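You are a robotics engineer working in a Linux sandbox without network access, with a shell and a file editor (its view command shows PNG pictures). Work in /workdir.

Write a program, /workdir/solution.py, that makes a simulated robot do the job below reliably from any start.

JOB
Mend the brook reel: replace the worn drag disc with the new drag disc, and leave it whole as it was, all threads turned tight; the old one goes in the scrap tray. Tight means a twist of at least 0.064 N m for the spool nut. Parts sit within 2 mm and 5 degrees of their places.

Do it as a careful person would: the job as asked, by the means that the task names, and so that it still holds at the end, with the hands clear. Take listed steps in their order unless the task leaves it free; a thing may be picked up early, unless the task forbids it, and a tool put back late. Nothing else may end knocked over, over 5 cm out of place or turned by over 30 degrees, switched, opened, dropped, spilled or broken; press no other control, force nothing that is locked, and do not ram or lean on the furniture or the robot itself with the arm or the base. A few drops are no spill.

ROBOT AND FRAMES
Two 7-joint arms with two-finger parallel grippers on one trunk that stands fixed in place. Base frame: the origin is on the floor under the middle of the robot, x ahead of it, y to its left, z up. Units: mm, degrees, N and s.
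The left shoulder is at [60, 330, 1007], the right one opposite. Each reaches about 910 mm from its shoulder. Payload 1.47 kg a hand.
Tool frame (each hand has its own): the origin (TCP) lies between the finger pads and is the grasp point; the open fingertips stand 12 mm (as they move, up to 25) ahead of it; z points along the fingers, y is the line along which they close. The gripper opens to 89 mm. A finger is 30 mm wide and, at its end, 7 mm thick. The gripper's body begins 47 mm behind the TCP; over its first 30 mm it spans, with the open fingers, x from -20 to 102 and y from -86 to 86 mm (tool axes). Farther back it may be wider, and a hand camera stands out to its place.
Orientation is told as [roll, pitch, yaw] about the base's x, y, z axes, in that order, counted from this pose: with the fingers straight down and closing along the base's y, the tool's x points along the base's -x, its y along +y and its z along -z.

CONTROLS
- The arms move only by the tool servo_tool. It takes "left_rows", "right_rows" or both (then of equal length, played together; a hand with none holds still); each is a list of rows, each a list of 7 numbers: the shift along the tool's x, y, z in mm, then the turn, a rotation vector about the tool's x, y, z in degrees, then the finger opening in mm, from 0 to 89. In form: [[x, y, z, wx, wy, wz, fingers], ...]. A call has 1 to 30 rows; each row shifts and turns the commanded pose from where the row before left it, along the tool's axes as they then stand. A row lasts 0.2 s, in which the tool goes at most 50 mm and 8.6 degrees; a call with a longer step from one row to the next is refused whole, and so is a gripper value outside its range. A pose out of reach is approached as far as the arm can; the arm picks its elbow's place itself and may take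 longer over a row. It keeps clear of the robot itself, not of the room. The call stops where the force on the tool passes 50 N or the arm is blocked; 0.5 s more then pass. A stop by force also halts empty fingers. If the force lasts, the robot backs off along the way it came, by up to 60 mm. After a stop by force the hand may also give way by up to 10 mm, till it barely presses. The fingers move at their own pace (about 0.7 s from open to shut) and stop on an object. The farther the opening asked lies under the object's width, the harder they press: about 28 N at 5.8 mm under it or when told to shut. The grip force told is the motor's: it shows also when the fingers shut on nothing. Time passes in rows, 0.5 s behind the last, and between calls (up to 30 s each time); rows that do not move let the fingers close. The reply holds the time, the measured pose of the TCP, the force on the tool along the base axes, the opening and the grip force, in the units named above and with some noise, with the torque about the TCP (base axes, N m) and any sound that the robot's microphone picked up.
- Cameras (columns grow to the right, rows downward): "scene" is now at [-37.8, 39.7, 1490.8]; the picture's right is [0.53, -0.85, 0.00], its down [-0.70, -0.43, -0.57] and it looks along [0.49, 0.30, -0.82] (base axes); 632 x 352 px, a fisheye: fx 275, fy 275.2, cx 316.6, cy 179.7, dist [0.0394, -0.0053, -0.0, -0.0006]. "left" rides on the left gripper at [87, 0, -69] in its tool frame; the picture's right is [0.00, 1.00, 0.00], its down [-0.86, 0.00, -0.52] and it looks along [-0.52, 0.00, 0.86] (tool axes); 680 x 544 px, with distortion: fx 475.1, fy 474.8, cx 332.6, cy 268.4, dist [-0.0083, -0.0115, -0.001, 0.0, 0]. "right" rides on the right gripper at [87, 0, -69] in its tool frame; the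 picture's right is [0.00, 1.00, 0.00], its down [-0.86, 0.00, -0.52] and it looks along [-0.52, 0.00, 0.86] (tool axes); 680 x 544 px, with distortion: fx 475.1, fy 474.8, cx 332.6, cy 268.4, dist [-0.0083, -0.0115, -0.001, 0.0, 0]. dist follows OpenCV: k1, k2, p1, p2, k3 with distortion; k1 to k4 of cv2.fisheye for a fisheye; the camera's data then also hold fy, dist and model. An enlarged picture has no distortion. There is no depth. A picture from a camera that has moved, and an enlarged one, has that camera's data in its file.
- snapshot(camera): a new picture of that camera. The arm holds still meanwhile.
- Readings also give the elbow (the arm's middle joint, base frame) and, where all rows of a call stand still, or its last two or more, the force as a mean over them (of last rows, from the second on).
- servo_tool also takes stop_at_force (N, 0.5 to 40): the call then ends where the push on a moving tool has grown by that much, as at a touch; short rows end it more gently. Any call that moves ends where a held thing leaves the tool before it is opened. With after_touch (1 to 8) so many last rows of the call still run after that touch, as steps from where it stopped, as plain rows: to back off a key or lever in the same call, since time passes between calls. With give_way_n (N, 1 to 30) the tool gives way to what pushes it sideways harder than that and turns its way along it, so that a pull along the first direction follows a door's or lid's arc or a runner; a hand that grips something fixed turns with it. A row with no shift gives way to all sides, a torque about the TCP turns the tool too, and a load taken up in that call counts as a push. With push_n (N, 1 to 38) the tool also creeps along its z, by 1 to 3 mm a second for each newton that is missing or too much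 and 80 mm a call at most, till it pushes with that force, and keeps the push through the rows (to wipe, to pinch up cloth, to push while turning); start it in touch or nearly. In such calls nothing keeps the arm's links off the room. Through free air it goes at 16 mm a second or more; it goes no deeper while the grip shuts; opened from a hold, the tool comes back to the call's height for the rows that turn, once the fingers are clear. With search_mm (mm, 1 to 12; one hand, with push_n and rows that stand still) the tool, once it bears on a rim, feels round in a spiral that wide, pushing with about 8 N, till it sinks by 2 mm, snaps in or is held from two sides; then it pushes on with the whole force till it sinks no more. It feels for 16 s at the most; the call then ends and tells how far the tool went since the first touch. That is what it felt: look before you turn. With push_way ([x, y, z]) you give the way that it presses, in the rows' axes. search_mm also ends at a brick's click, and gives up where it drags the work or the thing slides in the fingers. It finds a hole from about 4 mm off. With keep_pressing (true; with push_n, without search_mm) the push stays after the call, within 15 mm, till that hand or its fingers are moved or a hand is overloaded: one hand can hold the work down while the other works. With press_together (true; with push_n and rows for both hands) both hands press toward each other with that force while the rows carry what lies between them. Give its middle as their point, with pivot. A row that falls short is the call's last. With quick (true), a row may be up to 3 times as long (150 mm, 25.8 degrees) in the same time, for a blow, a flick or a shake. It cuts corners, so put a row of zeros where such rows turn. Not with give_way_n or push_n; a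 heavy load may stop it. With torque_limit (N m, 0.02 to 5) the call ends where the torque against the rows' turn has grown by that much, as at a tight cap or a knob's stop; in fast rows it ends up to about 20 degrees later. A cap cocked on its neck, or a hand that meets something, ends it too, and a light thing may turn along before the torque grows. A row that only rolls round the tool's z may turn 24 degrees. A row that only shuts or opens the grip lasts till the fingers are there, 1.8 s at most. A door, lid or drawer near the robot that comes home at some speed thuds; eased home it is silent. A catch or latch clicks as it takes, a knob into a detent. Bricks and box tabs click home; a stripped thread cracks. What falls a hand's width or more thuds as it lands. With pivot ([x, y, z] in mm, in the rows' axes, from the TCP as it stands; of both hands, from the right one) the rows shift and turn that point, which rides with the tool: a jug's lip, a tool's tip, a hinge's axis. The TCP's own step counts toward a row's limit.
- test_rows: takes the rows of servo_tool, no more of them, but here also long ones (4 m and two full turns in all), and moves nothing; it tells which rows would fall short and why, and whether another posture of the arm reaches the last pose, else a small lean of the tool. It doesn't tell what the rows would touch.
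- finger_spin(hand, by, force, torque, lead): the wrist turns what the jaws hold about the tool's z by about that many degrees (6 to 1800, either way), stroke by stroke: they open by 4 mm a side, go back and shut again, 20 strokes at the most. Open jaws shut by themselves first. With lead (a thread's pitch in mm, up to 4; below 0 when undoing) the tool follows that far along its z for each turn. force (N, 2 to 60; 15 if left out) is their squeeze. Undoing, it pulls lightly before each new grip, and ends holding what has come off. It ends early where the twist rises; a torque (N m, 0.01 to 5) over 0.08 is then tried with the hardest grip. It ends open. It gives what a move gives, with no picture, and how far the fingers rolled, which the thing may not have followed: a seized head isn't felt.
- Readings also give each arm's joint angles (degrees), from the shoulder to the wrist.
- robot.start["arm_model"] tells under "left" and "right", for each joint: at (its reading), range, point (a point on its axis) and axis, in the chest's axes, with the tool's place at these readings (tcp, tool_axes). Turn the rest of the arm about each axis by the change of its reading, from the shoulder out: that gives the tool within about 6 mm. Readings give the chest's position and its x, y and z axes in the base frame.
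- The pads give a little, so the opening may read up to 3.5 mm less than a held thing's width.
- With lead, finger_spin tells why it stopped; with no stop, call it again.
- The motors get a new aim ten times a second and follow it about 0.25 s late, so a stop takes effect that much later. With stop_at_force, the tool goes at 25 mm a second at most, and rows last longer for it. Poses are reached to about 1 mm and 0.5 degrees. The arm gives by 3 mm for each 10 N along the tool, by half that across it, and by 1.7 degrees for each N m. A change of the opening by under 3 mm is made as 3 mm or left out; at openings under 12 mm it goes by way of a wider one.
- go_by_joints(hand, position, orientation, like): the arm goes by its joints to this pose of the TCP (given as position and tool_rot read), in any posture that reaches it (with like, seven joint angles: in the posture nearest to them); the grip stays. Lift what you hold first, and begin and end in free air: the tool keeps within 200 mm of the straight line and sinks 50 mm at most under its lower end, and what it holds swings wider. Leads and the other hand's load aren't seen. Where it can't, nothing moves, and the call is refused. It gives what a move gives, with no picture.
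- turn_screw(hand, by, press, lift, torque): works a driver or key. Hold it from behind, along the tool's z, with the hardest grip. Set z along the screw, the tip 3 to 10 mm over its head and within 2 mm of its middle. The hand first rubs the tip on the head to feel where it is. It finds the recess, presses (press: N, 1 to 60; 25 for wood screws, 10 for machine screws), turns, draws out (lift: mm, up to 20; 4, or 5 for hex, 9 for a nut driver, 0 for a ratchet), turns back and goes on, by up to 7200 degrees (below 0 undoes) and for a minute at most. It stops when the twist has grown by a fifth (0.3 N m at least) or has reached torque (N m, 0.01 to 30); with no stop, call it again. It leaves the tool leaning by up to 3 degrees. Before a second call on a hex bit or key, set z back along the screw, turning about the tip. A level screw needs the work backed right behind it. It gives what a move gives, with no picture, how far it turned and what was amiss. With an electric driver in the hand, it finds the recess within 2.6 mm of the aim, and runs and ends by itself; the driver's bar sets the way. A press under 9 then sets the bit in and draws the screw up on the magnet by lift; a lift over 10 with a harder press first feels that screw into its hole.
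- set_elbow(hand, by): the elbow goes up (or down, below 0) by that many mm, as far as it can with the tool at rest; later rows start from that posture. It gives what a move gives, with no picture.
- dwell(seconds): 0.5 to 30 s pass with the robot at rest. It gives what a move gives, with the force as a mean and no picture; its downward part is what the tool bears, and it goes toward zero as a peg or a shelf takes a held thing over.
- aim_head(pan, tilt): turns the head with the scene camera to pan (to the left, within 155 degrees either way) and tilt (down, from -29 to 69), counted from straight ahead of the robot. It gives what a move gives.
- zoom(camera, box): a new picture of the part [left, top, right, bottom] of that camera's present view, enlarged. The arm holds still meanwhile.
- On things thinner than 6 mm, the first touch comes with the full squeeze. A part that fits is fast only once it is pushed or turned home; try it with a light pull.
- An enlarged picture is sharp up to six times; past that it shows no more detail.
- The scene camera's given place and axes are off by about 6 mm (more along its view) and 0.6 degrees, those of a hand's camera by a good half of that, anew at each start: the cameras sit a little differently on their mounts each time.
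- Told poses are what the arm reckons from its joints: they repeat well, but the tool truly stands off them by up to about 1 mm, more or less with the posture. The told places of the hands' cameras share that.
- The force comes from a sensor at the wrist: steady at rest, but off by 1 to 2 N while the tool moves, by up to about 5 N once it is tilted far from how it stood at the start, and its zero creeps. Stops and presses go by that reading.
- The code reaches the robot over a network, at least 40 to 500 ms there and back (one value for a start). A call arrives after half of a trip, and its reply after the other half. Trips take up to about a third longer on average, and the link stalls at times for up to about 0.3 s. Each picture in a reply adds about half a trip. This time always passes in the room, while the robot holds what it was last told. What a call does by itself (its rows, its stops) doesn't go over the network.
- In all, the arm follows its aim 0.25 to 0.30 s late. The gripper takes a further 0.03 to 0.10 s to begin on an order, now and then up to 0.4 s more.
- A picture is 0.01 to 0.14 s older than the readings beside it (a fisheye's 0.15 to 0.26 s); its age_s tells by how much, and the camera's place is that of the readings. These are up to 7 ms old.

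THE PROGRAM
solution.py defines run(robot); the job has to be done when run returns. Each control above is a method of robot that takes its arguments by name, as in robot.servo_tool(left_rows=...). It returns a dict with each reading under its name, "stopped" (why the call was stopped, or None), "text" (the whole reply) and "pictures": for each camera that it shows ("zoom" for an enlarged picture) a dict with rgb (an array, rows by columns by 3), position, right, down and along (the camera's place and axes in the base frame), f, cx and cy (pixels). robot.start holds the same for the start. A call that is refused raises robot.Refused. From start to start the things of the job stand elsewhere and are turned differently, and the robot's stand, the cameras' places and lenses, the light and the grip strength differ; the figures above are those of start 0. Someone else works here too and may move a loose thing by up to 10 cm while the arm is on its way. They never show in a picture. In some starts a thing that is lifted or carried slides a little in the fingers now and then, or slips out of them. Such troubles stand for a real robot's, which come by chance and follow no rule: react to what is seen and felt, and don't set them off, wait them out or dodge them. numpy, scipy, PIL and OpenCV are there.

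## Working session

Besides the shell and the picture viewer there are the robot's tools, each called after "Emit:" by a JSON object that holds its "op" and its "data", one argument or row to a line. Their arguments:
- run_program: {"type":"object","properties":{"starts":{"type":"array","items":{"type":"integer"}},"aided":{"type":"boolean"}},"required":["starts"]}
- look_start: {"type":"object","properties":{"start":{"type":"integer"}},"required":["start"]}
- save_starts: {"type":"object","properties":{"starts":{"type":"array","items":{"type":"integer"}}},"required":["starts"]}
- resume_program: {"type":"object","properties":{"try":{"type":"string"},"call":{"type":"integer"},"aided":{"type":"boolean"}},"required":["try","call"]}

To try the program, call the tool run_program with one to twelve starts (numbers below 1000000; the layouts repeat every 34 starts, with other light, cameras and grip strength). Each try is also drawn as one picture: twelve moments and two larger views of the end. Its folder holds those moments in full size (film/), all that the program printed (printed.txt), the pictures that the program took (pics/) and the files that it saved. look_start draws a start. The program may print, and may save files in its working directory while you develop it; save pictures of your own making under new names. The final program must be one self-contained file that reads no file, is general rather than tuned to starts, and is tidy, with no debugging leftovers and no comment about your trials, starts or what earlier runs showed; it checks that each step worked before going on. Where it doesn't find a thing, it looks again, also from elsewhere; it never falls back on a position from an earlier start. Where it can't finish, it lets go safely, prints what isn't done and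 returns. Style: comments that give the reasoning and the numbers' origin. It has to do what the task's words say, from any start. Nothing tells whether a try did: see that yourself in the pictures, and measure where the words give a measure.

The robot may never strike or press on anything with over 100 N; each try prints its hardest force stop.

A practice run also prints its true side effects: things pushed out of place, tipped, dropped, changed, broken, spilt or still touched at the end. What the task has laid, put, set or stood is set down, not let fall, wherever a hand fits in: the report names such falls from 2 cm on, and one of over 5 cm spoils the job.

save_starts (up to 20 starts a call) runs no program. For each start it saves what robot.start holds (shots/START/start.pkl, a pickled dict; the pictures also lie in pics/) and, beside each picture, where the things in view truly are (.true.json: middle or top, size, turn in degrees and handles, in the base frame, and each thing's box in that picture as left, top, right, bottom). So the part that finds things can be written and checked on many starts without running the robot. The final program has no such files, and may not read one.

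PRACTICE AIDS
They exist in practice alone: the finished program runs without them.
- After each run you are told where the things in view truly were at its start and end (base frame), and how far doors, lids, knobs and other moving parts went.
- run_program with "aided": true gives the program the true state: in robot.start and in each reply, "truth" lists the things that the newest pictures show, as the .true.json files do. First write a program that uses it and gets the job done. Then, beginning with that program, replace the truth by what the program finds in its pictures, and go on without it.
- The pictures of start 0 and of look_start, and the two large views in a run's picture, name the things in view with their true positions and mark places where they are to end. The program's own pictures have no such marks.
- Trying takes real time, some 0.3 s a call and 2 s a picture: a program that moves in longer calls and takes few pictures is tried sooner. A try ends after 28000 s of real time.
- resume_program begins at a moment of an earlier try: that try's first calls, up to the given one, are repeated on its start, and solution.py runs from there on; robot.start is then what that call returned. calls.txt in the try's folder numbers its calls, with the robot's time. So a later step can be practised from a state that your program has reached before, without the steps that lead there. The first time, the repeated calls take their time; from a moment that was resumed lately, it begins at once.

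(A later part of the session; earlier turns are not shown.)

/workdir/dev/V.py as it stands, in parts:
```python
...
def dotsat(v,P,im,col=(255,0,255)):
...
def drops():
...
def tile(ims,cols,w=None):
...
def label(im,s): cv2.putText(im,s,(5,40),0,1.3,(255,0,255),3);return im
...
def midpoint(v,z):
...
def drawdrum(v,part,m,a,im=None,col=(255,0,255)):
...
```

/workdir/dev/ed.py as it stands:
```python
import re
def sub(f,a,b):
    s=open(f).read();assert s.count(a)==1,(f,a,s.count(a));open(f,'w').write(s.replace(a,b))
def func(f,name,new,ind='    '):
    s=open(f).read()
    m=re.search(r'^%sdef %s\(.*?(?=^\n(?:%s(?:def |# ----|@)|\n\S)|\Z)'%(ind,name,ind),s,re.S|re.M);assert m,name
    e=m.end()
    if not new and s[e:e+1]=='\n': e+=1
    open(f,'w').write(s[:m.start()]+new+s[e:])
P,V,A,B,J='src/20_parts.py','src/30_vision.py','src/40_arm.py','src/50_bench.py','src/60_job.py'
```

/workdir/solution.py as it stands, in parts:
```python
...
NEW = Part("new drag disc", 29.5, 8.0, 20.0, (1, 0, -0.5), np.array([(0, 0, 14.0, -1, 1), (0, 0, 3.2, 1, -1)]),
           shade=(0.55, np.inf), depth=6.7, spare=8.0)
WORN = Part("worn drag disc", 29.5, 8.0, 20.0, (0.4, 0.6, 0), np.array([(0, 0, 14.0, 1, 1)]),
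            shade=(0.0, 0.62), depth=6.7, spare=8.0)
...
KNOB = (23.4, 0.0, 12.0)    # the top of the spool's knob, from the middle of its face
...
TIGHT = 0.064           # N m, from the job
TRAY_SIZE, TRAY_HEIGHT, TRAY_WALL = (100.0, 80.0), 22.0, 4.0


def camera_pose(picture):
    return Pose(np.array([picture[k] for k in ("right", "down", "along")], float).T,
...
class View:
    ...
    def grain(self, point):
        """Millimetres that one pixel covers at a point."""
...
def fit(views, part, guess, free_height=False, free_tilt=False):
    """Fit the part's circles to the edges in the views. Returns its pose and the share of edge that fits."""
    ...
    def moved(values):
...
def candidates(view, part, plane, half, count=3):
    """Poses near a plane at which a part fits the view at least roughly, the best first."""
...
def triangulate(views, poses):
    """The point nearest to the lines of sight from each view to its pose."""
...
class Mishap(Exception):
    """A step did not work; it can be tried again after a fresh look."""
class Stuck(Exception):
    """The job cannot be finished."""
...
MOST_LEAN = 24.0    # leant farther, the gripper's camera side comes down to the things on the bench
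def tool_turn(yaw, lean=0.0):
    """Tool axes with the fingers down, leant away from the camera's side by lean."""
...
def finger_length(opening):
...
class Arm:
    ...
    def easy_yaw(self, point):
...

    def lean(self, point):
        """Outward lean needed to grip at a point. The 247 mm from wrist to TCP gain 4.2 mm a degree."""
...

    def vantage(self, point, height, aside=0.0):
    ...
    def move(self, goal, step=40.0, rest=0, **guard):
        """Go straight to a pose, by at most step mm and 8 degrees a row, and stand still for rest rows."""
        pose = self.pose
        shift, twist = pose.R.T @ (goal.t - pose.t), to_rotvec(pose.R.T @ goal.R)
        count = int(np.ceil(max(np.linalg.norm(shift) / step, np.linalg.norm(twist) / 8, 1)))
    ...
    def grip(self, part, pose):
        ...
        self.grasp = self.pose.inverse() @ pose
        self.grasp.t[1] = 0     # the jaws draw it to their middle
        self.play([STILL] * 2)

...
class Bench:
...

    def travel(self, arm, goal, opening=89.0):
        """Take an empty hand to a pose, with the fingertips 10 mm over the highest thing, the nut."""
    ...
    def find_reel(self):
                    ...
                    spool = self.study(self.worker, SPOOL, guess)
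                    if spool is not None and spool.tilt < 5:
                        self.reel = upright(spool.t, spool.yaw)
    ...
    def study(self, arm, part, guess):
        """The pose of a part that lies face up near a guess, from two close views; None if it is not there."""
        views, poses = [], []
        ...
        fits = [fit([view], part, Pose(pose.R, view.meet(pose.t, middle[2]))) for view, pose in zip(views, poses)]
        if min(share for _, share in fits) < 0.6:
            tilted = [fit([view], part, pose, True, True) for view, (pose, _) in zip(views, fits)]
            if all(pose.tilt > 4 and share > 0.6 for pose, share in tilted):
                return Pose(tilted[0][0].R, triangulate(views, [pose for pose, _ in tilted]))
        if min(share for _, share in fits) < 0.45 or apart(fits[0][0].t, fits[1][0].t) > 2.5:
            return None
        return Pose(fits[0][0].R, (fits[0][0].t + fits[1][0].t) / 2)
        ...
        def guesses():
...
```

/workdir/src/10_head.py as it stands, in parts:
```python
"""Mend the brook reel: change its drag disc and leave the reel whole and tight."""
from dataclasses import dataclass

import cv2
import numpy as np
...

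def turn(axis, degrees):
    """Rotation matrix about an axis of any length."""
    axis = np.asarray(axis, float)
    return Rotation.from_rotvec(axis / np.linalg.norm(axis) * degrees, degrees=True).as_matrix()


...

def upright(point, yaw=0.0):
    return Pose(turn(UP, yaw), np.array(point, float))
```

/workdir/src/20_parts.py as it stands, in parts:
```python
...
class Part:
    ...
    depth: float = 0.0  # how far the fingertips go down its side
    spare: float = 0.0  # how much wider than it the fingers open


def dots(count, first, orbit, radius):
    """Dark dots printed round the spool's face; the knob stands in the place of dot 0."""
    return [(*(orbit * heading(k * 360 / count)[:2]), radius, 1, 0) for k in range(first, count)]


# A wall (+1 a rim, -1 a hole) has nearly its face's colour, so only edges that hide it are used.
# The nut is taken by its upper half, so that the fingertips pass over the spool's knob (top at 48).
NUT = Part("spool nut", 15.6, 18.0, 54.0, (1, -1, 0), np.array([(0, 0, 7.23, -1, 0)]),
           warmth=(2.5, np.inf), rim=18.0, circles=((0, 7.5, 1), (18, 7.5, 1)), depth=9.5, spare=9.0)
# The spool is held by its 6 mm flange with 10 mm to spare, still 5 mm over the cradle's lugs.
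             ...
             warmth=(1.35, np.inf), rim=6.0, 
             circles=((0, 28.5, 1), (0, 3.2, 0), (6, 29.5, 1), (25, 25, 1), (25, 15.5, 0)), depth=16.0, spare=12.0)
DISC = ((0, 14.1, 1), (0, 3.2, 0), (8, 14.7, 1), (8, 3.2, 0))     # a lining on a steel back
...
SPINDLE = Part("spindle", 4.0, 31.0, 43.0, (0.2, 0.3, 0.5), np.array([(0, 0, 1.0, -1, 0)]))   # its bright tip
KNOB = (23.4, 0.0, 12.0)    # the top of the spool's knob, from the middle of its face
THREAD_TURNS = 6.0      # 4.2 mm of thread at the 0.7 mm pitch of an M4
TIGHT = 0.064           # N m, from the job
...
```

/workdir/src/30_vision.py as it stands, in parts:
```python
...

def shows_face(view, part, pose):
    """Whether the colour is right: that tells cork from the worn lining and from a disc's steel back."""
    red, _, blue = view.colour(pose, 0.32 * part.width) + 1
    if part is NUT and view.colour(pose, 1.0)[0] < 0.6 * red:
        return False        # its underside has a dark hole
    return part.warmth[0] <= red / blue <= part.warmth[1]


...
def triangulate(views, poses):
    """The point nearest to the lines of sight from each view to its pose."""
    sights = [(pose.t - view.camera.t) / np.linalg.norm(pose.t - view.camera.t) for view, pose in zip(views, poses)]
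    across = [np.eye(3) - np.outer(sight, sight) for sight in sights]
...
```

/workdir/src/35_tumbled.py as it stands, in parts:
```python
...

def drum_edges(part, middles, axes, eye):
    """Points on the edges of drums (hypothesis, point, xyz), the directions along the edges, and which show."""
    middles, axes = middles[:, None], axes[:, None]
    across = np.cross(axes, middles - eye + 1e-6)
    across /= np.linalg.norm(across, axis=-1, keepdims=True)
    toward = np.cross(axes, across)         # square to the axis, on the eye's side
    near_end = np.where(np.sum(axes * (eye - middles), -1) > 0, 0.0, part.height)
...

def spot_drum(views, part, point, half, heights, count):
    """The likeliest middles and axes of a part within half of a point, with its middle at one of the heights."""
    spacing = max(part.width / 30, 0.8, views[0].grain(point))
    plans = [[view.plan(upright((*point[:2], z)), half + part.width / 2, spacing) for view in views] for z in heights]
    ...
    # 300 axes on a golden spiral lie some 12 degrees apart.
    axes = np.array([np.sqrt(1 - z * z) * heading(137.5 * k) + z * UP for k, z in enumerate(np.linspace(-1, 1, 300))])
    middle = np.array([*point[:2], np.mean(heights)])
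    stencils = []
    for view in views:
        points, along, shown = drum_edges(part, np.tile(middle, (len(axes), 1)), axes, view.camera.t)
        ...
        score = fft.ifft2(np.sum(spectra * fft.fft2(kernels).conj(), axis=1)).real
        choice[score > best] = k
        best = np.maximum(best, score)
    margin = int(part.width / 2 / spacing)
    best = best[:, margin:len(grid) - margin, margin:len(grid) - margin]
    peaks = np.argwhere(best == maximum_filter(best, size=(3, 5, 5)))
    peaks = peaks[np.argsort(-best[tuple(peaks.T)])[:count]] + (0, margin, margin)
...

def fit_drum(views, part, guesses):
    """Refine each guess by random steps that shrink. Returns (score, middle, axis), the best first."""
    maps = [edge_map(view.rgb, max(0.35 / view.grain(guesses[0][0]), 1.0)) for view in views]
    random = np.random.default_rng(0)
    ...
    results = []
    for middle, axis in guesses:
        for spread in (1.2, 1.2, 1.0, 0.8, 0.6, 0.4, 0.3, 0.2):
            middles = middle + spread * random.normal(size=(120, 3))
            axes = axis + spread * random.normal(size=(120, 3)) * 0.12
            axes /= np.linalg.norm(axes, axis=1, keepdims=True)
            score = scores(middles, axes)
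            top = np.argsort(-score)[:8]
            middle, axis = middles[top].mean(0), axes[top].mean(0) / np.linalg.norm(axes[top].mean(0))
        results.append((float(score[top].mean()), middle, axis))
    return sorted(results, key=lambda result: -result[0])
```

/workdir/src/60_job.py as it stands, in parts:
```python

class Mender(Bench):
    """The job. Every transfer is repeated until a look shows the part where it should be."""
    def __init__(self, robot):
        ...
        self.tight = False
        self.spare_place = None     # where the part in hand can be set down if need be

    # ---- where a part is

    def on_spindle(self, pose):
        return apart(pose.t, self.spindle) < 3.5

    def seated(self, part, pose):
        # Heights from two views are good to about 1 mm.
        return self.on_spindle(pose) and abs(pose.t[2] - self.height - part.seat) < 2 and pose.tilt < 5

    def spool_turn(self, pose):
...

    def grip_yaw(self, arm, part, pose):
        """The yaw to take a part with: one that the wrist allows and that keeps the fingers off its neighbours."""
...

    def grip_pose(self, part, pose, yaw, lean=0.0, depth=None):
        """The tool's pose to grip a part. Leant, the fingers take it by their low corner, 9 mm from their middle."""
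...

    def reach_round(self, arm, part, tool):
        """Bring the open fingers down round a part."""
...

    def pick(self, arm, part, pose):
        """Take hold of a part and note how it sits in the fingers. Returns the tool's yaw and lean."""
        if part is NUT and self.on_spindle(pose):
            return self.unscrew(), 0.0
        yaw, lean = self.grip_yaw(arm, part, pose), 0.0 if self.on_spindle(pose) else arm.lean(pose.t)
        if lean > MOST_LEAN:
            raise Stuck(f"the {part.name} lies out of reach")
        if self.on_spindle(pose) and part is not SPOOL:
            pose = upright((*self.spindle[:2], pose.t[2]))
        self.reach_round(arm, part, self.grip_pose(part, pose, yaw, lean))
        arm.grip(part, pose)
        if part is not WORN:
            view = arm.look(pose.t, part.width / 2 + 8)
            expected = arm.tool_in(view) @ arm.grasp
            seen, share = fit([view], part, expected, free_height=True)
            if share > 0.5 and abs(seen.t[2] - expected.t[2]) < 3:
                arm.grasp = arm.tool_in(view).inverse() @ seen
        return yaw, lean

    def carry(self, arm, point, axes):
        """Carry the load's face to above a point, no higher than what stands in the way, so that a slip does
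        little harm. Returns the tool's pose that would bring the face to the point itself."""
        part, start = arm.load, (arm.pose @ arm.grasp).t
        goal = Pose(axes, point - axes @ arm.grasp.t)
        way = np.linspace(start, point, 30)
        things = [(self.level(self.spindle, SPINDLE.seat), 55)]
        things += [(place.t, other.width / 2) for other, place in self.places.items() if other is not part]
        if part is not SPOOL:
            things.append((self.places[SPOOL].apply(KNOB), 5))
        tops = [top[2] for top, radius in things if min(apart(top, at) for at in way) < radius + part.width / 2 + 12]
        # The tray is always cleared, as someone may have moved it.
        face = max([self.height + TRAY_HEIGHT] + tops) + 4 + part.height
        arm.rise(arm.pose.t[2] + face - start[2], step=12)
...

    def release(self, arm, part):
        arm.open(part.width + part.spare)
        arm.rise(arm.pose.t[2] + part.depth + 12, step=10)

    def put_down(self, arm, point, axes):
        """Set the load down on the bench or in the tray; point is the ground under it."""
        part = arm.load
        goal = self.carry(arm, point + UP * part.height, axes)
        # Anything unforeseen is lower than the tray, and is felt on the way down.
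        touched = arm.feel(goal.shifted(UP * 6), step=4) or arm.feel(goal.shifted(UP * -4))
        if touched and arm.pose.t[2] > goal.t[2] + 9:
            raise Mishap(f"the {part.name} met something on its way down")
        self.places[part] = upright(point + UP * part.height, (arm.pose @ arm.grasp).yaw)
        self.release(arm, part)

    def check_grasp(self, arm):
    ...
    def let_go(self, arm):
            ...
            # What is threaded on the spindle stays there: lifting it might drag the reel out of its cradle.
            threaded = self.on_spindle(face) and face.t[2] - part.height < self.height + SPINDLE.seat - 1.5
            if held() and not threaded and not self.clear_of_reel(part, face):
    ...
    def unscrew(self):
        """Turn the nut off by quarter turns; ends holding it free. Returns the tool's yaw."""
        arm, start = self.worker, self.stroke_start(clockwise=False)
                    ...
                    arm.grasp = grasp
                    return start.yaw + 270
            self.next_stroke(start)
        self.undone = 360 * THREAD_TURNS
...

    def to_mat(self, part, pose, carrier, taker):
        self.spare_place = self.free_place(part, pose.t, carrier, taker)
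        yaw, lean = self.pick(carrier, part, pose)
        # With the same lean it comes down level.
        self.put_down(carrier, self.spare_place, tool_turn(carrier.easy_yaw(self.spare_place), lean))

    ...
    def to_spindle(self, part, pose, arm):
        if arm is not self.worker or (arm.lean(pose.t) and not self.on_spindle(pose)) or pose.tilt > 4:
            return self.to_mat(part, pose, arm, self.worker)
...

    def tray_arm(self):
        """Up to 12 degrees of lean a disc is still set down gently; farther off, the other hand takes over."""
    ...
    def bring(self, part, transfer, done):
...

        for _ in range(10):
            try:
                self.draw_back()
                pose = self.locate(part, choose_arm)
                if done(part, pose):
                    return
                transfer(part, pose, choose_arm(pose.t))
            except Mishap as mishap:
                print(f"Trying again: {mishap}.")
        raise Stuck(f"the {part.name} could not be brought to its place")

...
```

View /workdir/dev/o.png

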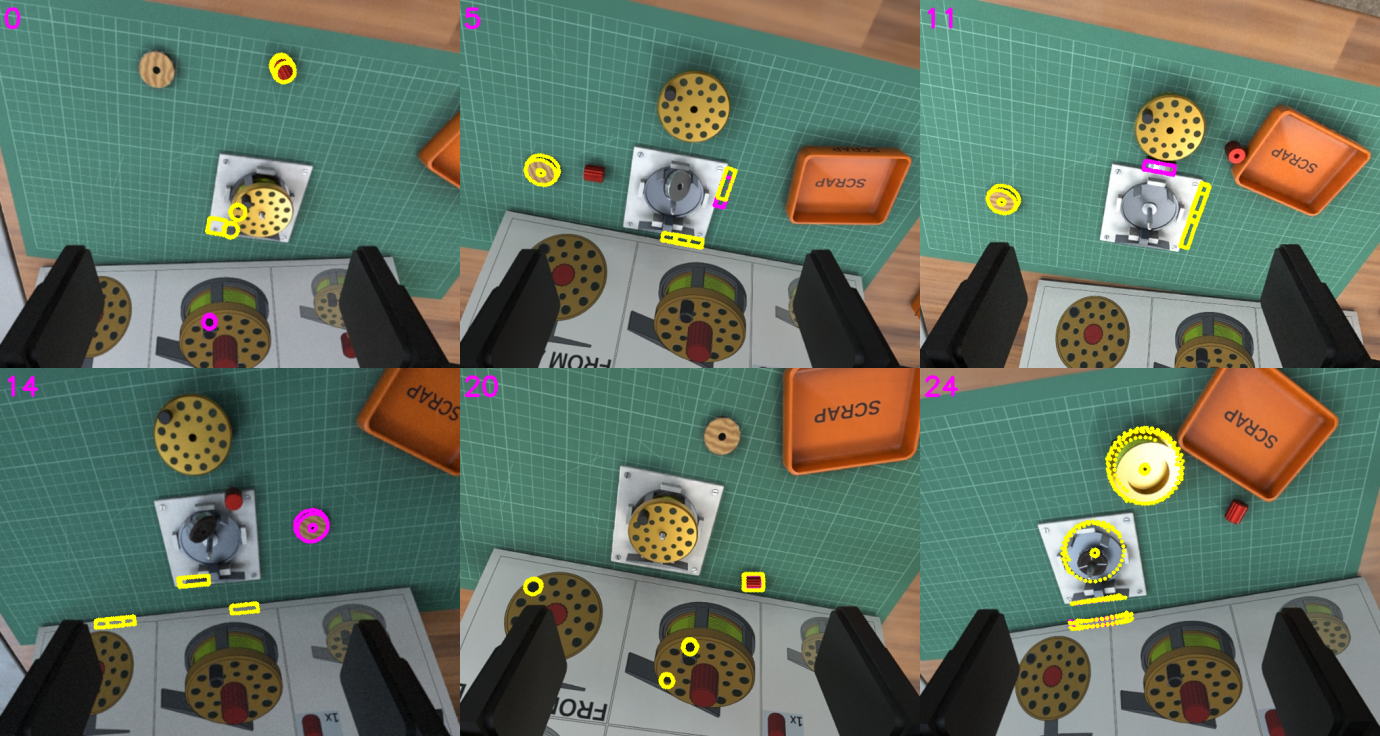

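```bash
cd /workdir && python3 - <<'E'
exec(open('dev/ed.py').read())
T='src/35_tumbled.py'
H='src/10_head.py'
sub(H,'''def upright(point, yaw=0.0):
    return Pose(turn(UP, yaw), np.array(point, float))
''','''def upright(point, yaw=0.0):
    return Pose(turn(UP, yaw), np.array(point, float))


def facing(point, axis):
    """A pose with its z along an axis."""
    yaw, tilt = np.degrees([np.arctan2(axis[1], axis[0]), np.arccos(np.clip(axis[2], -1, 1))])
    return Pose(turn(UP, yaw) @ turn((0, 1, 0), tilt), np.array(point, float))
''')
sub(P,'''    spare: float = 0.0  # how much wider than it the fingers open
''','''    spare: float = 0.0  # how much wider than it the fingers open
    knob: float = 0.0   # how far a knob stands out of its face

    def waist(self, pose):
        """The middle of the rim that the fingers take."""
        return pose.apply((0, 0, -self.rim / 2))

    def hang(self, axes):
        """How far its lowest point lies under the middle of its face, when it is turned to these axes."""
        up = axes[2, 2]
        return max(self.width / 2 * np.hypot(*axes[:2, 2]) + self.height * max(up, 0), -self.knob * up)
''')
sub(P,'depth=16.0, spare=12.0)','depth=16.0, spare=12.0, knob=12.0)')
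sub(P,'''KNOB = (23.4, 0.0, 12.0)    # the top of the spool's knob, from the middle of its face
''','''KNOB = (23.4, 0.0, SPOOL.knob)      # the top of the spool's knob, from the middle of its face
# The frame in its cradle as round posts: x (toward the foot), y, radius, top. In turn: plate, base,
# spindle, three pillars, the foot with its two blocks, and three lugs.
FRAME_POSTS = np.array(
    [(8, 0, 50, 5), (0, 0, 31, 12), (0, 0, 3, 43), (32, 0, 6, 29), (-21.5, 18, 4, 29), (-21.5, -18, 4, 29)]
    + [(43, y, 4, 27) for y in range(-30, 31, 6)] + [(34, y, 5, 22) for y in (-11, 11)]
    + [(*at, 3, 15) for run in (-7, 0, 7) for at in ((run, 33), (run, -33), (-33, run))], float)
''')
sub(T,'''    axes = np.array([np.sqrt(1 - z * z) * heading(137.5 * k) + z * UP for k, z in enumerate(np.linspace(-1, 1, 300))])
''','''    axes = np.array([np.sqrt(1 - z * z) * heading(137.5 * k) + z * UP for k, z in enumerate(np.linspace(-1, 1, 300))])
    if len(views) == 1 and part is not NUT:
        axes = axes[np.abs(axes[:, 2]) > 0.8]       # in one view any straight edge passes for a disc seen edge on
''')
s=open(T).read()
s+='''

def face_end(views, part, middle, axis):
    """The pose of a part from its drum. The end that is seen most squarely tells which is the face."""
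    ends = [facing(middle + way * part.height / 2, way) for way in (axis, -axis)]
    if part is SPOOL:
        return ends[0]      # its flanges differ in size
    _, view, end = max(((np.cos(np.radians(facing(middle, unit(end.inverse().apply(view.camera.t))).tilt)), view, end)
                        for view in views for end in ends), key=lambda sight: sight[0])
    return end if shows_face(view, part, end) else next(other for other in ends if other is not end)
'''
s=s.replace('''    _, view, end = max(((np.cos(np.radians(facing(middle, unit(end.inverse().apply(view.camera.t))).tilt)), view, end)
                        for view in views for end in ends), key=lambda sight: sight[0])
    return end if shows_face(view, part, end) else next(other for other in ends if other is not end)
''','''    view = max(views, key=lambda view: abs(unit(view.camera.t - middle) @ axis))
    near, far = ends if (view.camera.t - middle) @ axis > 0 else ends[::-1]
    return near if shows_face(view, part, near) else far
''')
s=s.replace('''    across = np.cross(axes, middles - eye + 1e-6)
    across /= np.linalg.norm(across, axis=-1, keepdims=True)
''','''    across = unit(np.cross(axes, middles - eye + 1e-6))
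''').replace('''            axes = axis + spread * random.normal(size=(120, 3)) * 0.12
            axes /= np.linalg.norm(axes, axis=1, keepdims=True)
''','''            axes = unit(axis + 0.12 * spread * random.normal(size=(120, 3)))
''').replace("axes[top].mean(0) / np.linalg.norm(axes[top].mean(0))","unit(axes[top].mean(0))")
open(T,'w').write(s)
sub(H,'''def turn(axis, degrees):
    """Rotation matrix about an axis of any length."""
    axis = np.asarray(axis, float)
    return Rotation.from_rotvec(axis / np.linalg.norm(axis) * degrees, degrees=True).as_matrix()
''','''def unit(vectors):
    return vectors / np.linalg.norm(vectors, axis=-1, keepdims=True)


def turn(axis, degrees):
    """Rotation matrix about an axis of any length."""
    return from_rotvec(unit(np.asarray(axis, float)) * degrees)
''')
sub(V,'[(pose.t - view.camera.t) / np.linalg.norm(pose.t - view.camera.t) for','[unit(pose.t - view.camera.t) for')
E
cat > dev/t38.py <<'E'
from V import *
from multiprocessing import Pool
D=drops()
def job(i):
    d=D[i];t=d['truth'];c=np.array(t['centre']);part=d['P'];rng=np.random.default_rng(i)
    vs=[d['views'][k] for k in(0,2,3) if k<len(d['views'])]
    g=spot_drum(vs,part,c+rng.uniform(-15,15,3),40,d['height']+np.arange(4,46,2.),12)
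    R=fit_drum(vs,part,g);P=[(s,face_end(vs,part,m,a)) for s,m,a in R];s,p=P[0]
    others=[(s,q) for s,q in P if np.linalg.norm(part.waist(q)-part.waist(p))>8 and q.t[2]-part.hang(q.R)>d['height']-2.5]
    v=d['ov'];g=spot_drum([v],part,midpoint(v,738),200,d['height']+np.array([8.,22]),25)
    r0=[k for k,(m,a) in enumerate(g) if apart(v.meet(m,c[2]),c)<9]
    v=max(vs,key=lambda view: abs(unit(view.camera.t-p.t)@p.R[:,2]));im=dotsat(v,[p.t,p.apply((0,0,3)),p.apply((0,0,6))],drawdrum(v,part,p.apply((0,0,-part.height/2)),p.R[:,2]),(0,255,255))
    if others:q=others[0][1];drawdrum(v,part,q.apply((0,0,-part.height/2)),q.R[:,2],im,(255,100,0))
    return '%2d %-4s %3d got %3d low %4.1f s %.2f other %.2f rank %s r%d'%(i,part.name[-4:],t['tilt'],p.tilt,p.t[2]-part.hang(p.R)-d['height'],s,others[0][0] if others else 0,r0[:1],apart(c,d['spindle'])),label(im[:544],str(i))
R=Pool(2).map(job,range(len(D)));print('\n'.join(r[0] for r in R));tile([R[i][1] for i in(0,4,20,23,5,18,19,22)],4,340)
E
cd dev;  python3 t38.py
```

```text
 0  nut  90 got  90 low  0.5 s 0.75 other 0.34 rank [0] r127
 1 disc 180 got   2 low -0.2 s 0.84 other 0.48 rank [0] r82
 2 disc  11 got   8 low  0.9 s 0.72 other 0.34 rank [2] r53
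 3 pool  23 got  23 low  3.4 s 0.64 other 0.36 rank [0] r43
 4  nut  90 got  89 low  0.5 s 0.75 other 0.34 rank [0] r79
 5 disc 134 got  48 low  8.9 s 0.62 other 0.39 rank [4] r18
 6 disc 167 got 167 low  0.1 s 0.76 other 0.43 rank [0] r60
 7  nut 180 got 179 low  0.5 s 0.90 other 0.36 rank [0] r108
 8 disc 169 got  12 low -0.0 s 0.73 other 0.40 rank [1] r64
 9 disc  34 got  35 low 12.4 s 0.75 other 0.35 rank [2] r30
10  nut 180 got 178 low  0.7 s 0.70 other 0.40 rank [0] r100
11 disc 107 got  72 low  1.7 s 0.60 other 0.37 rank [] r56
12  nut 180 got 178 low -0.2 s 0.90 other 0.38 rank [0] r83
13 pool  29 got  29 low -1.6 s 0.62 other 0.43 rank [0] r46
14 disc  47 got  47 low  9.0 s 0.53 other 0.41 rank [2] r19
15 disc   9 got  10 low  9.0 s 0.71 other 0.55 rank [1] r23
16  nut 180 got 179 low  0.3 s 0.86 other 0.34 rank [0] r112
17 disc   0 got   2 low 10.6 s 0.56 other 0.33 rank [2] r0
18 disc 163 got  15 low  5.9 s 0.73 other 0.39 rank [2] r40
19 disc 170 got 172 low 10.4 s 0.63 other 0.39 rank [0] r25
20  nut  90 got  89 low  0.9 s 0.48 other 0.29 rank [1] r114
21 disc   1 got   2 low 11.0 s 0.66 other 0.40 rank [2] r20
22 disc 131 got 131 low 10.3 s 0.63 other 0.42 rank [1] r31
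23  nut  90 got  88 low  0.5 s 0.78 other 0.33 rank [0] r103
24 pool 166 got 168 low -3.0 s 0.48 other 0.35 rank [0] r106
25 disc  11 got   6 low  1.0 s 0.56 other 0.33 rank [5] r54
26 disc 129 got 101 low -11.3 s 0.46 other 0.46 rank [8] r19
```

View /workdir/dev/o.png

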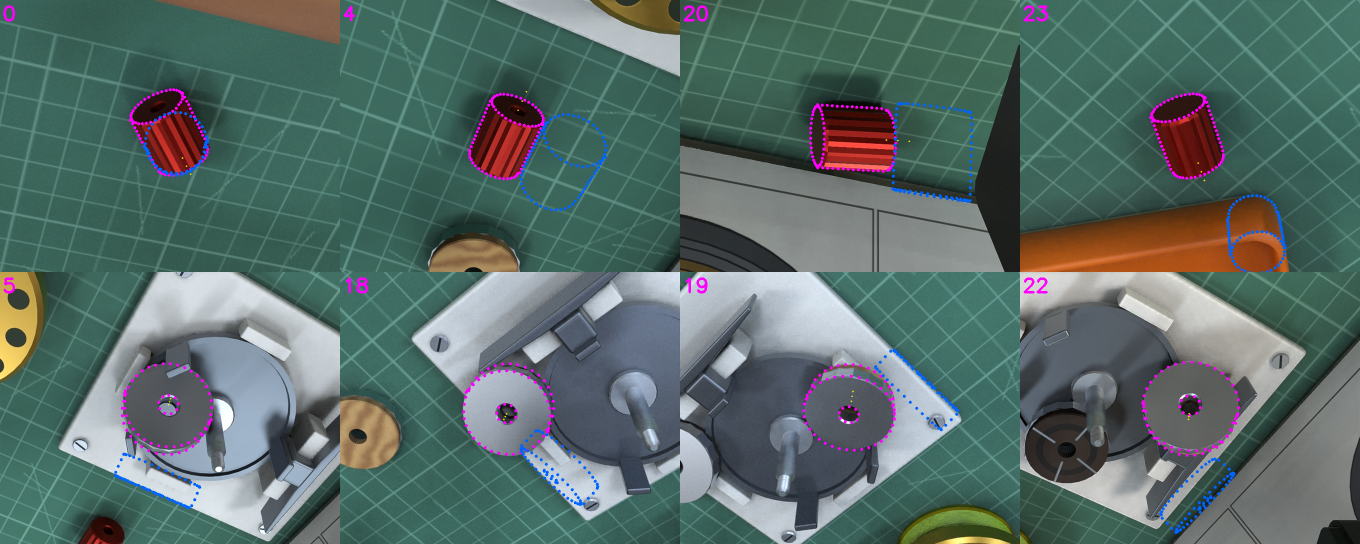

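```bash
cd /workdir && cat > dev/t39.py <<'E'
from V import *
D=drops();ims=[]
for i in(0,4,20,23):
    d=D[i];t=d['truth'];c=np.array(t['centre']);part=d['P'];vs=d['views']
    s,m,a=fit_drum(vs,part,spot_drum(vs,part,c,10,d['height']+np.arange(6,12,2.),3))[0]
    for v in vs:
        q=unit(v.camera.t-m)@a;e=facing(m+np.sign(q)*a*9,np.sign(q)*a)
        print(i,'%.2f'%q,[v.colour(e,r).round().astype(int).tolist() for r in(0.5,1.5,5)])
        ims.append(np.clip(np.nan_to_num(v.plan(e,10,0.125)[1])*2.5,0,255).astype(np.uint8)[:,:,::-1])
tile(ims,8)
E
cd dev; python3 t39.py
```

```text
0 0.47 [[35, 2, 1], [29, 2, 2], [35, 16, 11]]
0 0.37 [[38, 2, 2], [41, 6, 3], [38, 27, 22]]
0 -0.07 [[82, 56, 47], [81, 57, 49], [74, 56, 48]]
0 -0.48 [[34, 13, 9], [34, 14, 9], [35, 15, 10]]
4 0.16 [[53, 53, 45], [53, 54, 46], [53, 52, 43]]
4 -0.15 [[74, 18, 12], [63, 24, 18], [45, 51, 44]]
4 -0.47 [[27, 2, 1], [33, 3, 2], [33, 15, 10]]
4 -0.33 [[56, 7, 5], [40, 5, 3], [35, 26, 20]]
20 -0.27 [[45, 36, 28], [45, 35, 28], [45, 34, 27]]
20 -0.02 [[109, 60, 52], [112, 63, 54], [70, 47, 40]]
20 0.23 [[76, 12, 8], [72, 15, 8], [36, 35, 26]]
20 0.19 [[0, 0, 0], [0, 0, 0], [0, 0, 0]]
23 -0.42 [[17, 0, 0], [16, 0, 0], [27, 14, 10]]
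23 -0.49 [[12, 0, 0], [14, 1, 1], [26, 11, 7]]
23 0.01 [[124, 29, 24], [122, 28, 23], [97, 21, 16]]
23 0.44 [[44, 22, 16], [44, 22, 16], [44, 21, 16]]
```

View /workdir/dev/o.png

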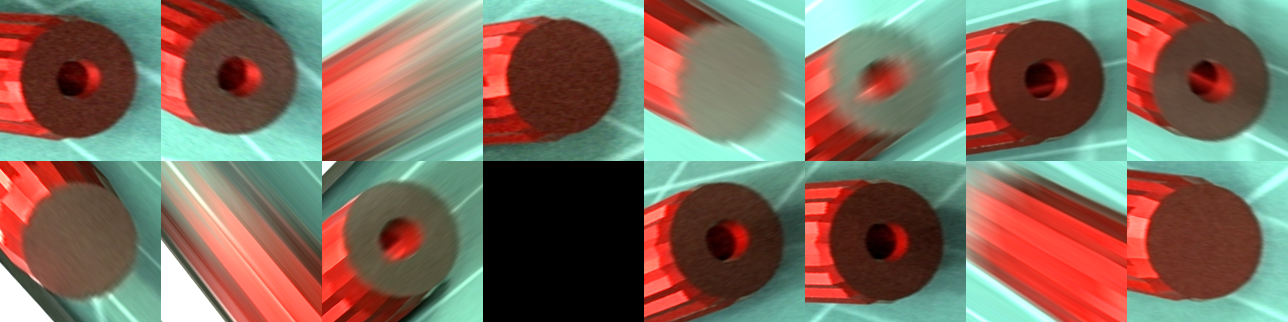

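```bash
cd /workdir && python3 - <<'E'
exec(open('dev/ed.py').read())
T='src/35_tumbled.py'
sub(P,'warmth=(2.5, np.inf), rim=18.0','rim=18.0')
func(V,'shows_face','''def shows_face(view, part, pose):
    """Whether the colour is right: that tells cork from the worn lining and from a disc's steel back."""
    red, green, blue = view.colour(pose, 0.32 * part.width) + 1
    if part is NUT:
        return view.colour(pose, 1.0)[1] + 1 > 0.6 * green      # its back has a dark hole
    return part.warmth[0] <= red / blue <= part.warmth[1]
''',ind='')
sub(T,'''def spot_drum(views, part, point, half, heights, count):
    """The likeliest middles and axes of a part within half of a point, with its middle at one of the heights."""
''','''def spot_drum(views, part, point, half, count):
    """The likeliest middles and axes of a part that lies within half of a point on the bench."""
    # One view tells heights only roughly. Several tell them to 2 mm, up to a part that leans on the spindle.
    heights = point[2] + (np.arange(4.0, 50.0, 2.0) if len(views) > 1 else np.array([0.5, 1.0]) * part.width)
''')
sub(T,'''        choice[score > best] = k
''','''        lowest = heights + axes[k, 2] * part.height / 2 - part.hang(facing(point, axes[k]).R)
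        score[lowest < point[2] - 5] = -np.inf
        choice[score > best] = k
''')
sub(T,"peaks = np.argwhere(best == maximum_filter(best, size=(3, 5, 5)))","peaks = np.argwhere((best == maximum_filter(best, size=(3, 5, 5))) & (best > 0))")
sub(T,"0.35 / view.grain(guesses[0][0])","0.35 / view.grain(point)")
sub(T,'''def fit_drum(views, part, guesses):
    """Refine each guess by random steps that shrink. Returns (score, middle, axis), the best first."""
''','''def fit_drum(views, part, point, half):
    """Poses of a part near a point on the bench, with scores of up to 1. Guesses are refined by random steps."""
''')
sub(T,"    for middle, axis in guesses:\n","    for middle, axis in spot_drum(views, part, point, half, 20):\n")
sub(T,'''        results.append((float(score[top].mean()), middle, axis))
    return sorted(results, key=lambda result: -result[0])
''','''        results.append((float(score[top].mean()), face_end(views, part, middle, axis)))
    return results
''')

# ---- arm
sub(A,'''    def lean(self, point):''','''    def inward(self, pose):
        """How far the tool is yawed inward from the easy yaw. The wrist allows up to about 330 degrees."""
        yaw = np.degrees(np.arctan2(-pose.R[0, 1], pose.R[1, 1]))
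        return (self.sign * (yaw - self.easy_yaw(pose.t)) + 45) % 360 - 45

    def lean(self, point):''')
sub(A,'''        pose = self.pose
        shift, twist =''','''        swing = self.inward(goal) - self.inward(self.pose)
        if abs(swing) > 150:        # the shorter way round might pass the wrist's stop
            self.move(Pose(turn(UP, self.sign * swing / 2) @ self.pose.R, (self.pose.t + goal.t) / 2), step)
        pose = self.pose
        shift, twist =''')
sub(A,'''        self.grasp.t[1] = 0     # the jaws draw it to their middle
''','''        self.grasp.t[1] -= part.waist(self.grasp)[1]        # the jaws draw it to their middle
''')

# ---- bench
sub(B,'''    def travel(self, arm, goal''','''    def relief(self, points, moved, margin):
        """Height of the highest thing, other than the moved part, that stands within margin of each point."""
        def placed(pose, posts):
            return np.column_stack([pose.apply(posts[:, :3] * (1, 1, 0))[:, :2], posts[:, 2], posts[:, 3] + self.height])

        posts = [placed(upright(self.spindle, self.foot), FRAME_POSTS), placed(self.tray, TRAY_POSTS)]
        for part, pose in self.places.items():
            if part is not moved:
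                posts.append([(*pose.t[:2], part.width / 2, pose.t[2])])
                if part is SPOOL:
                    posts.append([(*pose.apply(KNOB)[:2], 5, pose.t[2] + SPOOL.knob)])
        posts = np.concatenate(posts)
        near = np.linalg.norm(points[..., None, :2] - posts[:, :2], axis=-1) < posts[:, 2] + margin
        return np.where(near, posts[:, 3], self.height).max(-1)

    def travel(self, arm, goal''')
sub(P,'''TRAY_SIZE, TRAY_HEIGHT, TRAY_WALL = (100.0, 80.0), 22.0, 4.0
''','''TRAY_SIZE, TRAY_HEIGHT, TRAY_WALL = (100.0, 80.0), 22.0, 4.0
TRAY_POSTS = np.array([(0, 0, 45, TRAY_WALL)] + [(x, y, 5, TRAY_HEIGHT) for x in range(-48, 49, 8)
                                                 for y in range(-40, 41, 8) if abs(x) == 48 or abs(y) == 40], float)
''')
sub(B,'''        if min(share for _, share in fits) < 0.6:
            tilted = [fit([view], part, pose, True, True) for view, (pose, _) in zip(views, fits)]
            if all(pose.tilt > 4 and share > 0.6 for pose, share in tilted):
                return Pose(tilted[0][0].R, triangulate(views, [pose for pose, _ in tilted]))
        if min(share for _, share in fits) < 0.45 or apart(fits[0][0].t, fits[1][0].t) > 2.5:
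''','''        if min(share for _, share in fits) < 0.55 or apart(fits[0][0].t, fits[1][0].t) > 2.5:
''')
sub(B,"The pose of a part that lies face up near a guess","The pose of a part that lies level and face up near a guess")
sub(B,"if spool is not None and spool.tilt < 5:","if spool is not None:")
func(B,'locate','''    def search(self, arm, part, point):
        """Score and pose of what looks most like the part, in any attitude, within 40 mm of a point."""
        views, point = [], self.level(point)
        over = arm.vantage(point + UP * 10, 85)
        for inward in (0, 70, 140):
            self.travel(arm, Pose(turn(UP, inward * arm.sign) @ over.R, over.t))
            views.append(arm.look(point + UP * 15, part.width / 2 + 45))

        def plausible(pose):
            middle = pose.apply((0, 0, -part.height / 2))
            red, _, blue = views[0].colour(facing(middle, unit(views[0].camera.t - middle)), part.width / 3) + 1
            # The discs look alike from the back, so one is never sought where the other lies.
            taken = any(np.linalg.norm(other.waist(place) - part.waist(pose)) < 8
                        for other, place in self.places.items() if other is not part)
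            return not taken and (part in (NEW, WORN) or red > 1.35 * blue)

        return max(((score, pose) for score, pose in fit_drum(views, part, point, 40) if plausible(pose)),
                   key=lambda found: found[0], default=(0.0, None))

    def sightings(self, part, choose_arm):
        """Look for a part, ever farther from where it was last. Yields scores of up to 1, with poses."""
        last, searched = self.places.get(part), []

        def in_reach(point):
            return choose_arm(point).lean(point) < 2 * MOST_LEAN

        def face_up(guess):
            pose = None
            if in_reach(guess.t) and -8 < guess.t[2] - self.height < 80:
                pose = self.study(choose_arm(guess.t), part, guess)
            return float(pose is not None and -3 < pose.t[2] - self.height - part.height < 50), pose

        if last is not None and last.tilt < 30:
            yield face_up(upright(last.t, last.yaw))
        for _, view, middle in self.sweep(self.spindle - (50, 0, 0) if last is None else last.t):
            for guess in candidates(view, part, upright(self.level(middle, part.height)), 240)[:2]:
                yield face_up(guess)
            if last is None:
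                continue        # only a part that has been handled can have tumbled
            likely = [point for point, _ in spot_drum([view], part, self.level(middle), 200, 4)]
            for point in [last.t] + likely[:2] + [self.spindle] + likely[2:]:
                if in_reach(point) and all(apart(point, other) > 30 for other in searched):
                    searched.append(point)
                    score, pose = self.search(choose_arm(point), part, point)
                    if pose is not None and pose.tilt < 6 and score > FAINT:
                        yield face_up(upright(pose.t))      # that measures a level part more finely
                    yield score, pose

    def locate(self, part, choose_arm):
        """Where a part is now. A faint likeness counts only when no better one shows anywhere."""
        best = (0.0, None)
        for found in self.sightings(part, choose_arm):
            best = max(best, found, key=lambda sighting: sighting[0])
            if best[0] > CLEAR:
                break
        if best[0] < FAINT:
            raise Stuck(f"the {part.name} was not found")
        self.places[part] = best[1]
        return best[1]
''')
sub(T,'''
def drum_edges''','''
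# Scores of an outline: the frame's own edges reach some 0.4, a part that is half hidden has 0.45 or more.
FAINT, CLEAR = 0.44, 0.52


def drum_edges''')

# ---- job
func(J,'grip_yaw','''    def plan_grip(self, arm, part, pose):
        """The tool's pose to take a loose part across its rim, as deep as its neighbours and the ground allow."""
        waist, axis, lean = part.waist(pose), pose.R[:, 2], arm.lean(pose.t)
        easy, length = arm.easy_yaw(pose.t), finger_length(part.width)
        if lean > MOST_LEAN:
            raise Stuck(f"the {part.name} lies out of reach")
        tips = np.array([(x, side * (part.width / 2 + out), length) for x in range(-15, 16, 5)
                         for side in (-1, 1) for out in (0, part.spare / 2 + 2, part.spare / 2 + 7)])
        deepest = max(part.depth - part.rim / 2, 5 * np.hypot(*axis[:2]))
        # Held with this yaw, the spool goes back into the reel with its knob where it was.
        wished = wrap(arm.sign * (self.reel_yaw() + self.spool_turn(pose) - easy))
        wished = wished if part is SPOOL and -8 < wished < 170 and not lean else 0
        plans = []
        for inward, shift in product([wished, *range(5, 180, 5)], (0, -5, 5, -9, 9)):
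            axes = tool_turn(easy, lean) @ turn(UP, -arm.sign * inward)
            tool = Pose(axes, waist - axes @ (shift, 0, length))
            points = tool.apply(tips)
            # The tips keep 1.3 mm over things beside them, a little more than the arm's error.
            depth, roomy = (min(deepest, np.min(points[:, 2] - self.relief(points, part, margin)) - 1.3)
                            for margin in (1.5, 10))
            askew = abs(axes[:, 1] @ axis)      # past 0.35 the jaws would twist the part or miss its width
            cost = (3 * (deepest - depth) + 0.2 * (deepest - roomy) + 0.1 * abs(shift) + 0.01 * abs(inward - wished)
                    + 10 * askew + 100 * max(askew - 0.35, 0))
            plans.append((cost + self.doubt * self.random.random(), tool.shifted(UP * -depth)))
        return min(plans, key=lambda plan: plan[0])[1]
''')
func(J,'grip_pose','''    def grip_pose(self, part, pose, yaw, depth=None):
        """The tool's pose to grip a part on the spindle."""
        return Pose(tool_turn(yaw), pose.t + UP * (finger_length(part.width) - (depth or part.depth)))
''')
func(J,'reach_round','''    def reach_round(self, arm, part, tool, tumbled=False):
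        """Bring the open fingers down round a part."""
        above = tool.shifted(UP * (part.depth + 6 + tumbled * part.width / 2))
        self.travel(arm, above, part.width + part.spare)
        arm.settle(above, within=1.0)
        if arm.feel(tool, step=2.5) and arm.pose.t[2] > tool.t[2] + 1.5:
            raise Mishap(f"the fingers met something over the {part.name}")
        arm.settle(tool, within=0.8)
''')
func(J,'pick','''    def pick(self, arm, part, pose):
        """Take hold of a part and note how it sits in the fingers."""
        if not self.on_spindle(part, pose):
            tool = self.plan_grip(arm, part, pose)
        elif part is NUT:
            return self.unscrew()
        else:
            pose = pose if part is SPOOL else upright((*self.spindle[:2], pose.t[2]))
            tool = self.grip_pose(part, pose, self.reel_yaw())
        self.reach_round(arm, part, tool, pose.tilt > LEVEL)
        arm.grip(part, pose)
        if part is not WORN and pose.tilt < LEVEL:
            view = arm.look(pose.t, part.width / 2 + 8)
            expected = arm.tool_in(view) @ arm.grasp
            seen, share = fit([view], part, expected, free_height=True)
            if share > 0.5 and abs(seen.t[2] - expected.t[2]) < 3:
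                arm.grasp = arm.tool_in(view).inverse() @ seen
''')
func(J,'carry','''    def carry(self, arm, point, axes):
        """Carry the load's face to above a point, no higher than what stands in the way, so that a slip does
        little harm. Returns the tool's pose that would bring the face to the point itself."""
        part, start = arm.load, arm.pose @ arm.grasp
        goal = Pose(axes, point - axes @ arm.grasp.t)
        # The fingers' corners stand 13 mm out from the part. The tray is always cleared, as it may have been moved.
        tops = self.relief(np.linspace(start.t, point, 40), part, part.width / 2 + 15)
        face = max(self.height + TRAY_HEIGHT, *tops) + 4 + max(part.hang(start.R), part.hang(axes @ arm.grasp.R))
        arm.rise(arm.pose.t[2] + face - start.t[2], step=12)
        self.places[part] = goal @ arm.grasp
        arm.move(goal.shifted(UP * (face - point[2])), step=25)
        return goal
''')
func(J,'release','''    def release(self, arm, part):
        arm.open(part.width + part.spare)
        arm.rise(arm.pose.t[2] + part.depth + 12, step=10)
''')
func(J,'put_down','''    def put_down(self, arm, point, axes):
        """Set the load down on the bench or in the tray; point is the ground under it."""
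        part = arm.load
        goal = self.carry(arm, point + UP * part.hang(axes @ arm.grasp.R), axes)
        # Anything unforeseen is lower than the tray, and is felt on the way down.
        touched = arm.feel(goal.shifted(UP * 6), step=4) or arm.feel(goal.shifted(UP * -7))
        if touched and arm.pose.t[2] > goal.t[2] + 9:
            raise Mishap(f"the {part.name} met something on its way down")
        self.places[part] = goal @ arm.grasp
        self.release(arm, part)
''')
func(J,'to_mat','''    def to_mat(self, part, pose, carrier, taker):
        self.spare_place = self.free_place(part, pose.t, carrier, taker)
        self.pick(carrier, part, pose)
        self.put_down(carrier, self.spare_place, self.swung(carrier, self.spare_place))
''')
sub(J,'''    def release(self, arm, part):''','''    def swung(self, arm, point):
        """The tool's axes swung round to the easy yaw at a point. The load keeps its tilt."""
        return turn(UP, -arm.sign * arm.inward(Pose(arm.pose.R, point))) @ arm.pose.R

    def release(self, arm, part):''')
sub(J,'''    def on_spindle(self, pose):
        return apart(pose.t, self.spindle) < 3.5
''','''    def on_spindle(self, part, pose):
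        return apart(pose.t, self.spindle) < 3.5 and pose.tilt < 15
''')
s=open(J).read()
s=s.replace('self.on_spindle(pose)','self.on_spindle(part, pose)').replace('self.on_spindle(face)','self.on_spindle(part, face)').replace('def on_spindle(self, part, pose)','def on_spindle(self, pose)').replace('self.on_spindle(part, ','self.on_spindle(')
s=s.replace("ends holding it free. Returns the tool's yaw.","ends holding it free.").replace("                    return start.yaw + 270\n","                    return\n")
s=s.replace(" and pose.tilt < 5\n"," and pose.tilt < LEVEL\n").replace(" or pose.tilt > 4:",":")
s=s.replace('''        self.spare_place = None     # where the part in hand can be set down if need be
''','''        self.spare_place = None     # where the part in hand can be set down if need be
        self.turning_place = None   # where a tumbled part has been laid to be tipped over
        self.doubt = 0.0            # grows with each failure, so that the next grip is another one
        self.random = np.random.default_rng(0)
''')
s=s.replace('''class Mender(Bench):''','''LEVEL = 5.0         # degrees; a part that is tilted more has tumbled
# Leant so far with its camera up, the gripper's body and wrist are still some 20 mm over the bench.
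TIPPING_LEAN = -66.0


class Mender(Bench):''')
s=s.replace('''    def tray_arm(self):''','''    def set_right(self, part, pose, arm):
        """One move toward having a tumbled part face up on the mat."""
        if pose.tilt < np.degrees(np.arctan2(part.width, part.height)) - 15:
            return self.to_mat(part, pose, arm, self.worker)        # let go, it drops onto its back
        ready = self.turning_place is not None and apart(pose.t, self.turning_place) < 40
        # It is tipped with the fingers pointing away from the robot, so its face must point toward the robot.
        if ready and (pose.tilt > 175 or abs(arm.inward(upright(pose.t, pose.yaw)) - 180) < 35):
            return self.tip_over(part, pose, arm)
        # At the mat's near edge the wrist is over nothing. It must not pass over the spool or the tray.
        edge = [self.spindle + (-150, arm.sign * aside, 0) for aside in (60, 0, 120, -60, 180)]
        lanes = [np.linspace(point + (20, 0, 0), point - (100, 0, 0), 7) for point in edge]
        source = edge[np.argmin([self.relief(lane, part, 70).max() for lane in lanes])]
        self.spare_place = self.turning_place = place = self.free_place(part, source, arm, self.worker)
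        self.pick(arm, part, pose)
        face = (arm.pose @ arm.grasp).R[:, 2]
        swing = arm.easy_yaw(place) + 180 - np.degrees(np.arctan2(face[1], face[0]))
        self.put_down(arm, place, self.swung(arm, place) if pose.tilt > 175 else turn(UP, swing) @ arm.pose.R)

    def tip_over(self, part, pose, arm):
        """Grip a part with the tool leant far over, bring the tool upright and a little past, and set it down.

        That turns it by 70 to 85 degrees: from its side onto its back, or from its face onto its side.
        """
        yaw = arm.easy_yaw(pose.t) + 180 if pose.tilt > 175 else pose.yaw
        pose = facing(pose.t, -UP).spun(0) if pose.tilt > 175 else pose
        waist, length, slant = part.waist(pose), finger_length(part.width), np.radians(-TIPPING_LEAN)
        # The waist comes 5 mm inside the fingertips, as near their middle as keeps their low corner off the mat.
        shift = np.clip((waist[2] - self.height - 1.3 - 5 * np.cos(slant)) / np.sin(slant) - 15, -14.5, 0)
        contact, axes = np.array([shift, 0, length - 5]), tool_turn(yaw, TIPPING_LEAN)
        self.spare_place = self.level(waist)
        self.reach_round(arm, part, Pose(axes, waist - axes @ contact), tumbled=True)
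        arm.grip(part, pose)

        def gap(lean):
            """How far the fingers' low corner is over the mat when the part touches it."""
            axes = tool_turn(yaw, lean)
            return (axes @ ((15, 0, length) - arm.grasp.t))[2] + part.hang(axes @ arm.grasp.R)

        lean = max((lean for lean in range(0, 21) if gap(lean) > 0.8), default=0)
        self.put_down(arm, self.level(waist), tool_turn(yaw, lean))

    def tray_arm(self):''')
s=s.replace('''        for _ in range(10):
            try:
                self.draw_back()
                pose = self.locate(part, choose_arm)
                if done(part, pose):
                    return
                transfer(part, pose, choose_arm(pose.t))
            except Mishap as mishap:
                print(f"Trying again: {mishap}.")
''','''        self.doubt = 0.0
        for _ in range(14):
            try:
                self.draw_back()
                pose = self.locate(part, choose_arm)
                if pose.tilt > LEVEL and part is not WORN and not self.on_spindle(pose):
                    self.set_right(part, pose, choose_arm(pose.t))
                elif done(part, pose):
                    return
                else:
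                    transfer(part, pose, choose_arm(pose.t))
            except Mishap as mishap:
                print(f"Trying again: {mishap}.")
                self.doubt += 2.0
''')
s=s.replace("facing(pose.t, -UP).spun(0)","facing(pose.t, -UP)")
open(J,'w').write(s)
sub('src/10_head.py','from dataclasses import dataclass\n','from dataclasses import dataclass\nfrom itertools import product\n')
E
./build.sh; python3 -m pyflakes solution.py; sed -n '/def to_tray/,/def turn_spool/p' src/60_job.py; grep -h "< study" runs/018*/log.txt | wc -l; python3 - <<'E'
import glob,re,collections
S=collections.defaultdict(list)
for f in glob.glob('/workdir/runs/018*/log.txt'):
    L=open(f).read().split('\n')
    for i,l in enumerate(L):
        if l.startswith('< study'):
            k=L[i-1].split()[2];S[k].append(min(float(re.findall(r' ([\d.]+)\]$',x)[0]) for x in L[i-2:i]))
for k,v in S.items():print(k,sorted(v)[:8])
E
```

```text
1424 solution.py
    def to_tray(self, part, pose, arm):
        self.locate_tray()
        taker = self.tray_arm()
        if arm is not taker:
            return self.to_mat(part, pose, arm, taker)
        self.spare_place = self.tray.t
        self.pick(arm, part, pose)
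        self.put_down(arm, self.tray.t, tool_turn(arm.easy_yaw(self.tray.t), min(arm.lean(self.tray.t), MOST_LEAN)))

    def to_spindle(self, part, pose, arm):
        if arm is not self.worker or (arm.lean(pose.t) and not self.on_spindle(pose)):
            return self.to_mat(part, pose, arm, self.worker)
        if part is NUT and self.on_spindle(pose):
            self.take_nut(self.stroke_start(clockwise=True))
            return self.screw_down()
        if part is SPOOL and self.seated(part, pose):
            return self.turn_spool(pose)
        if not self.on_spindle(pose):
            self.spare_place = self.level(pose.t)
            self.sight_spindle()
        self.pick(arm, part, pose)
        if part is NUT:
            self.thread_on(arm, NUT.seat + 0.7 * THREAD_TURNS, self.stroke_start(clockwise=True).R)
            arm.move(arm.pose.shifted(UP * -0.5))       # about 2 N, for the thread to catch
            self.undone = 360 * THREAD_TURNS
            self.screw_down()
        else:
            self.thread_on(arm, part.seat, tool_turn(self.reel_yaw()))
            self.release(arm, part)

    def turn_spool(self, pose):
180
spool [0.65, 0.8, 0.82, 0.82, 0.84, 0.86, 0.87, 0.87]
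new [0.62, 0.65, 0.67, 0.67, 0.68, 0.69, 0.7, 0.72]
nut [0.79, 0.8, 0.88, 0.91, 0.95, 0.95, 0.95, 0.96]
worn [0.61, 0.61, 0.65, 0.65, 0.67, 0.67, 0.67, 0.68]
python3.13: No module named pyflakes
```

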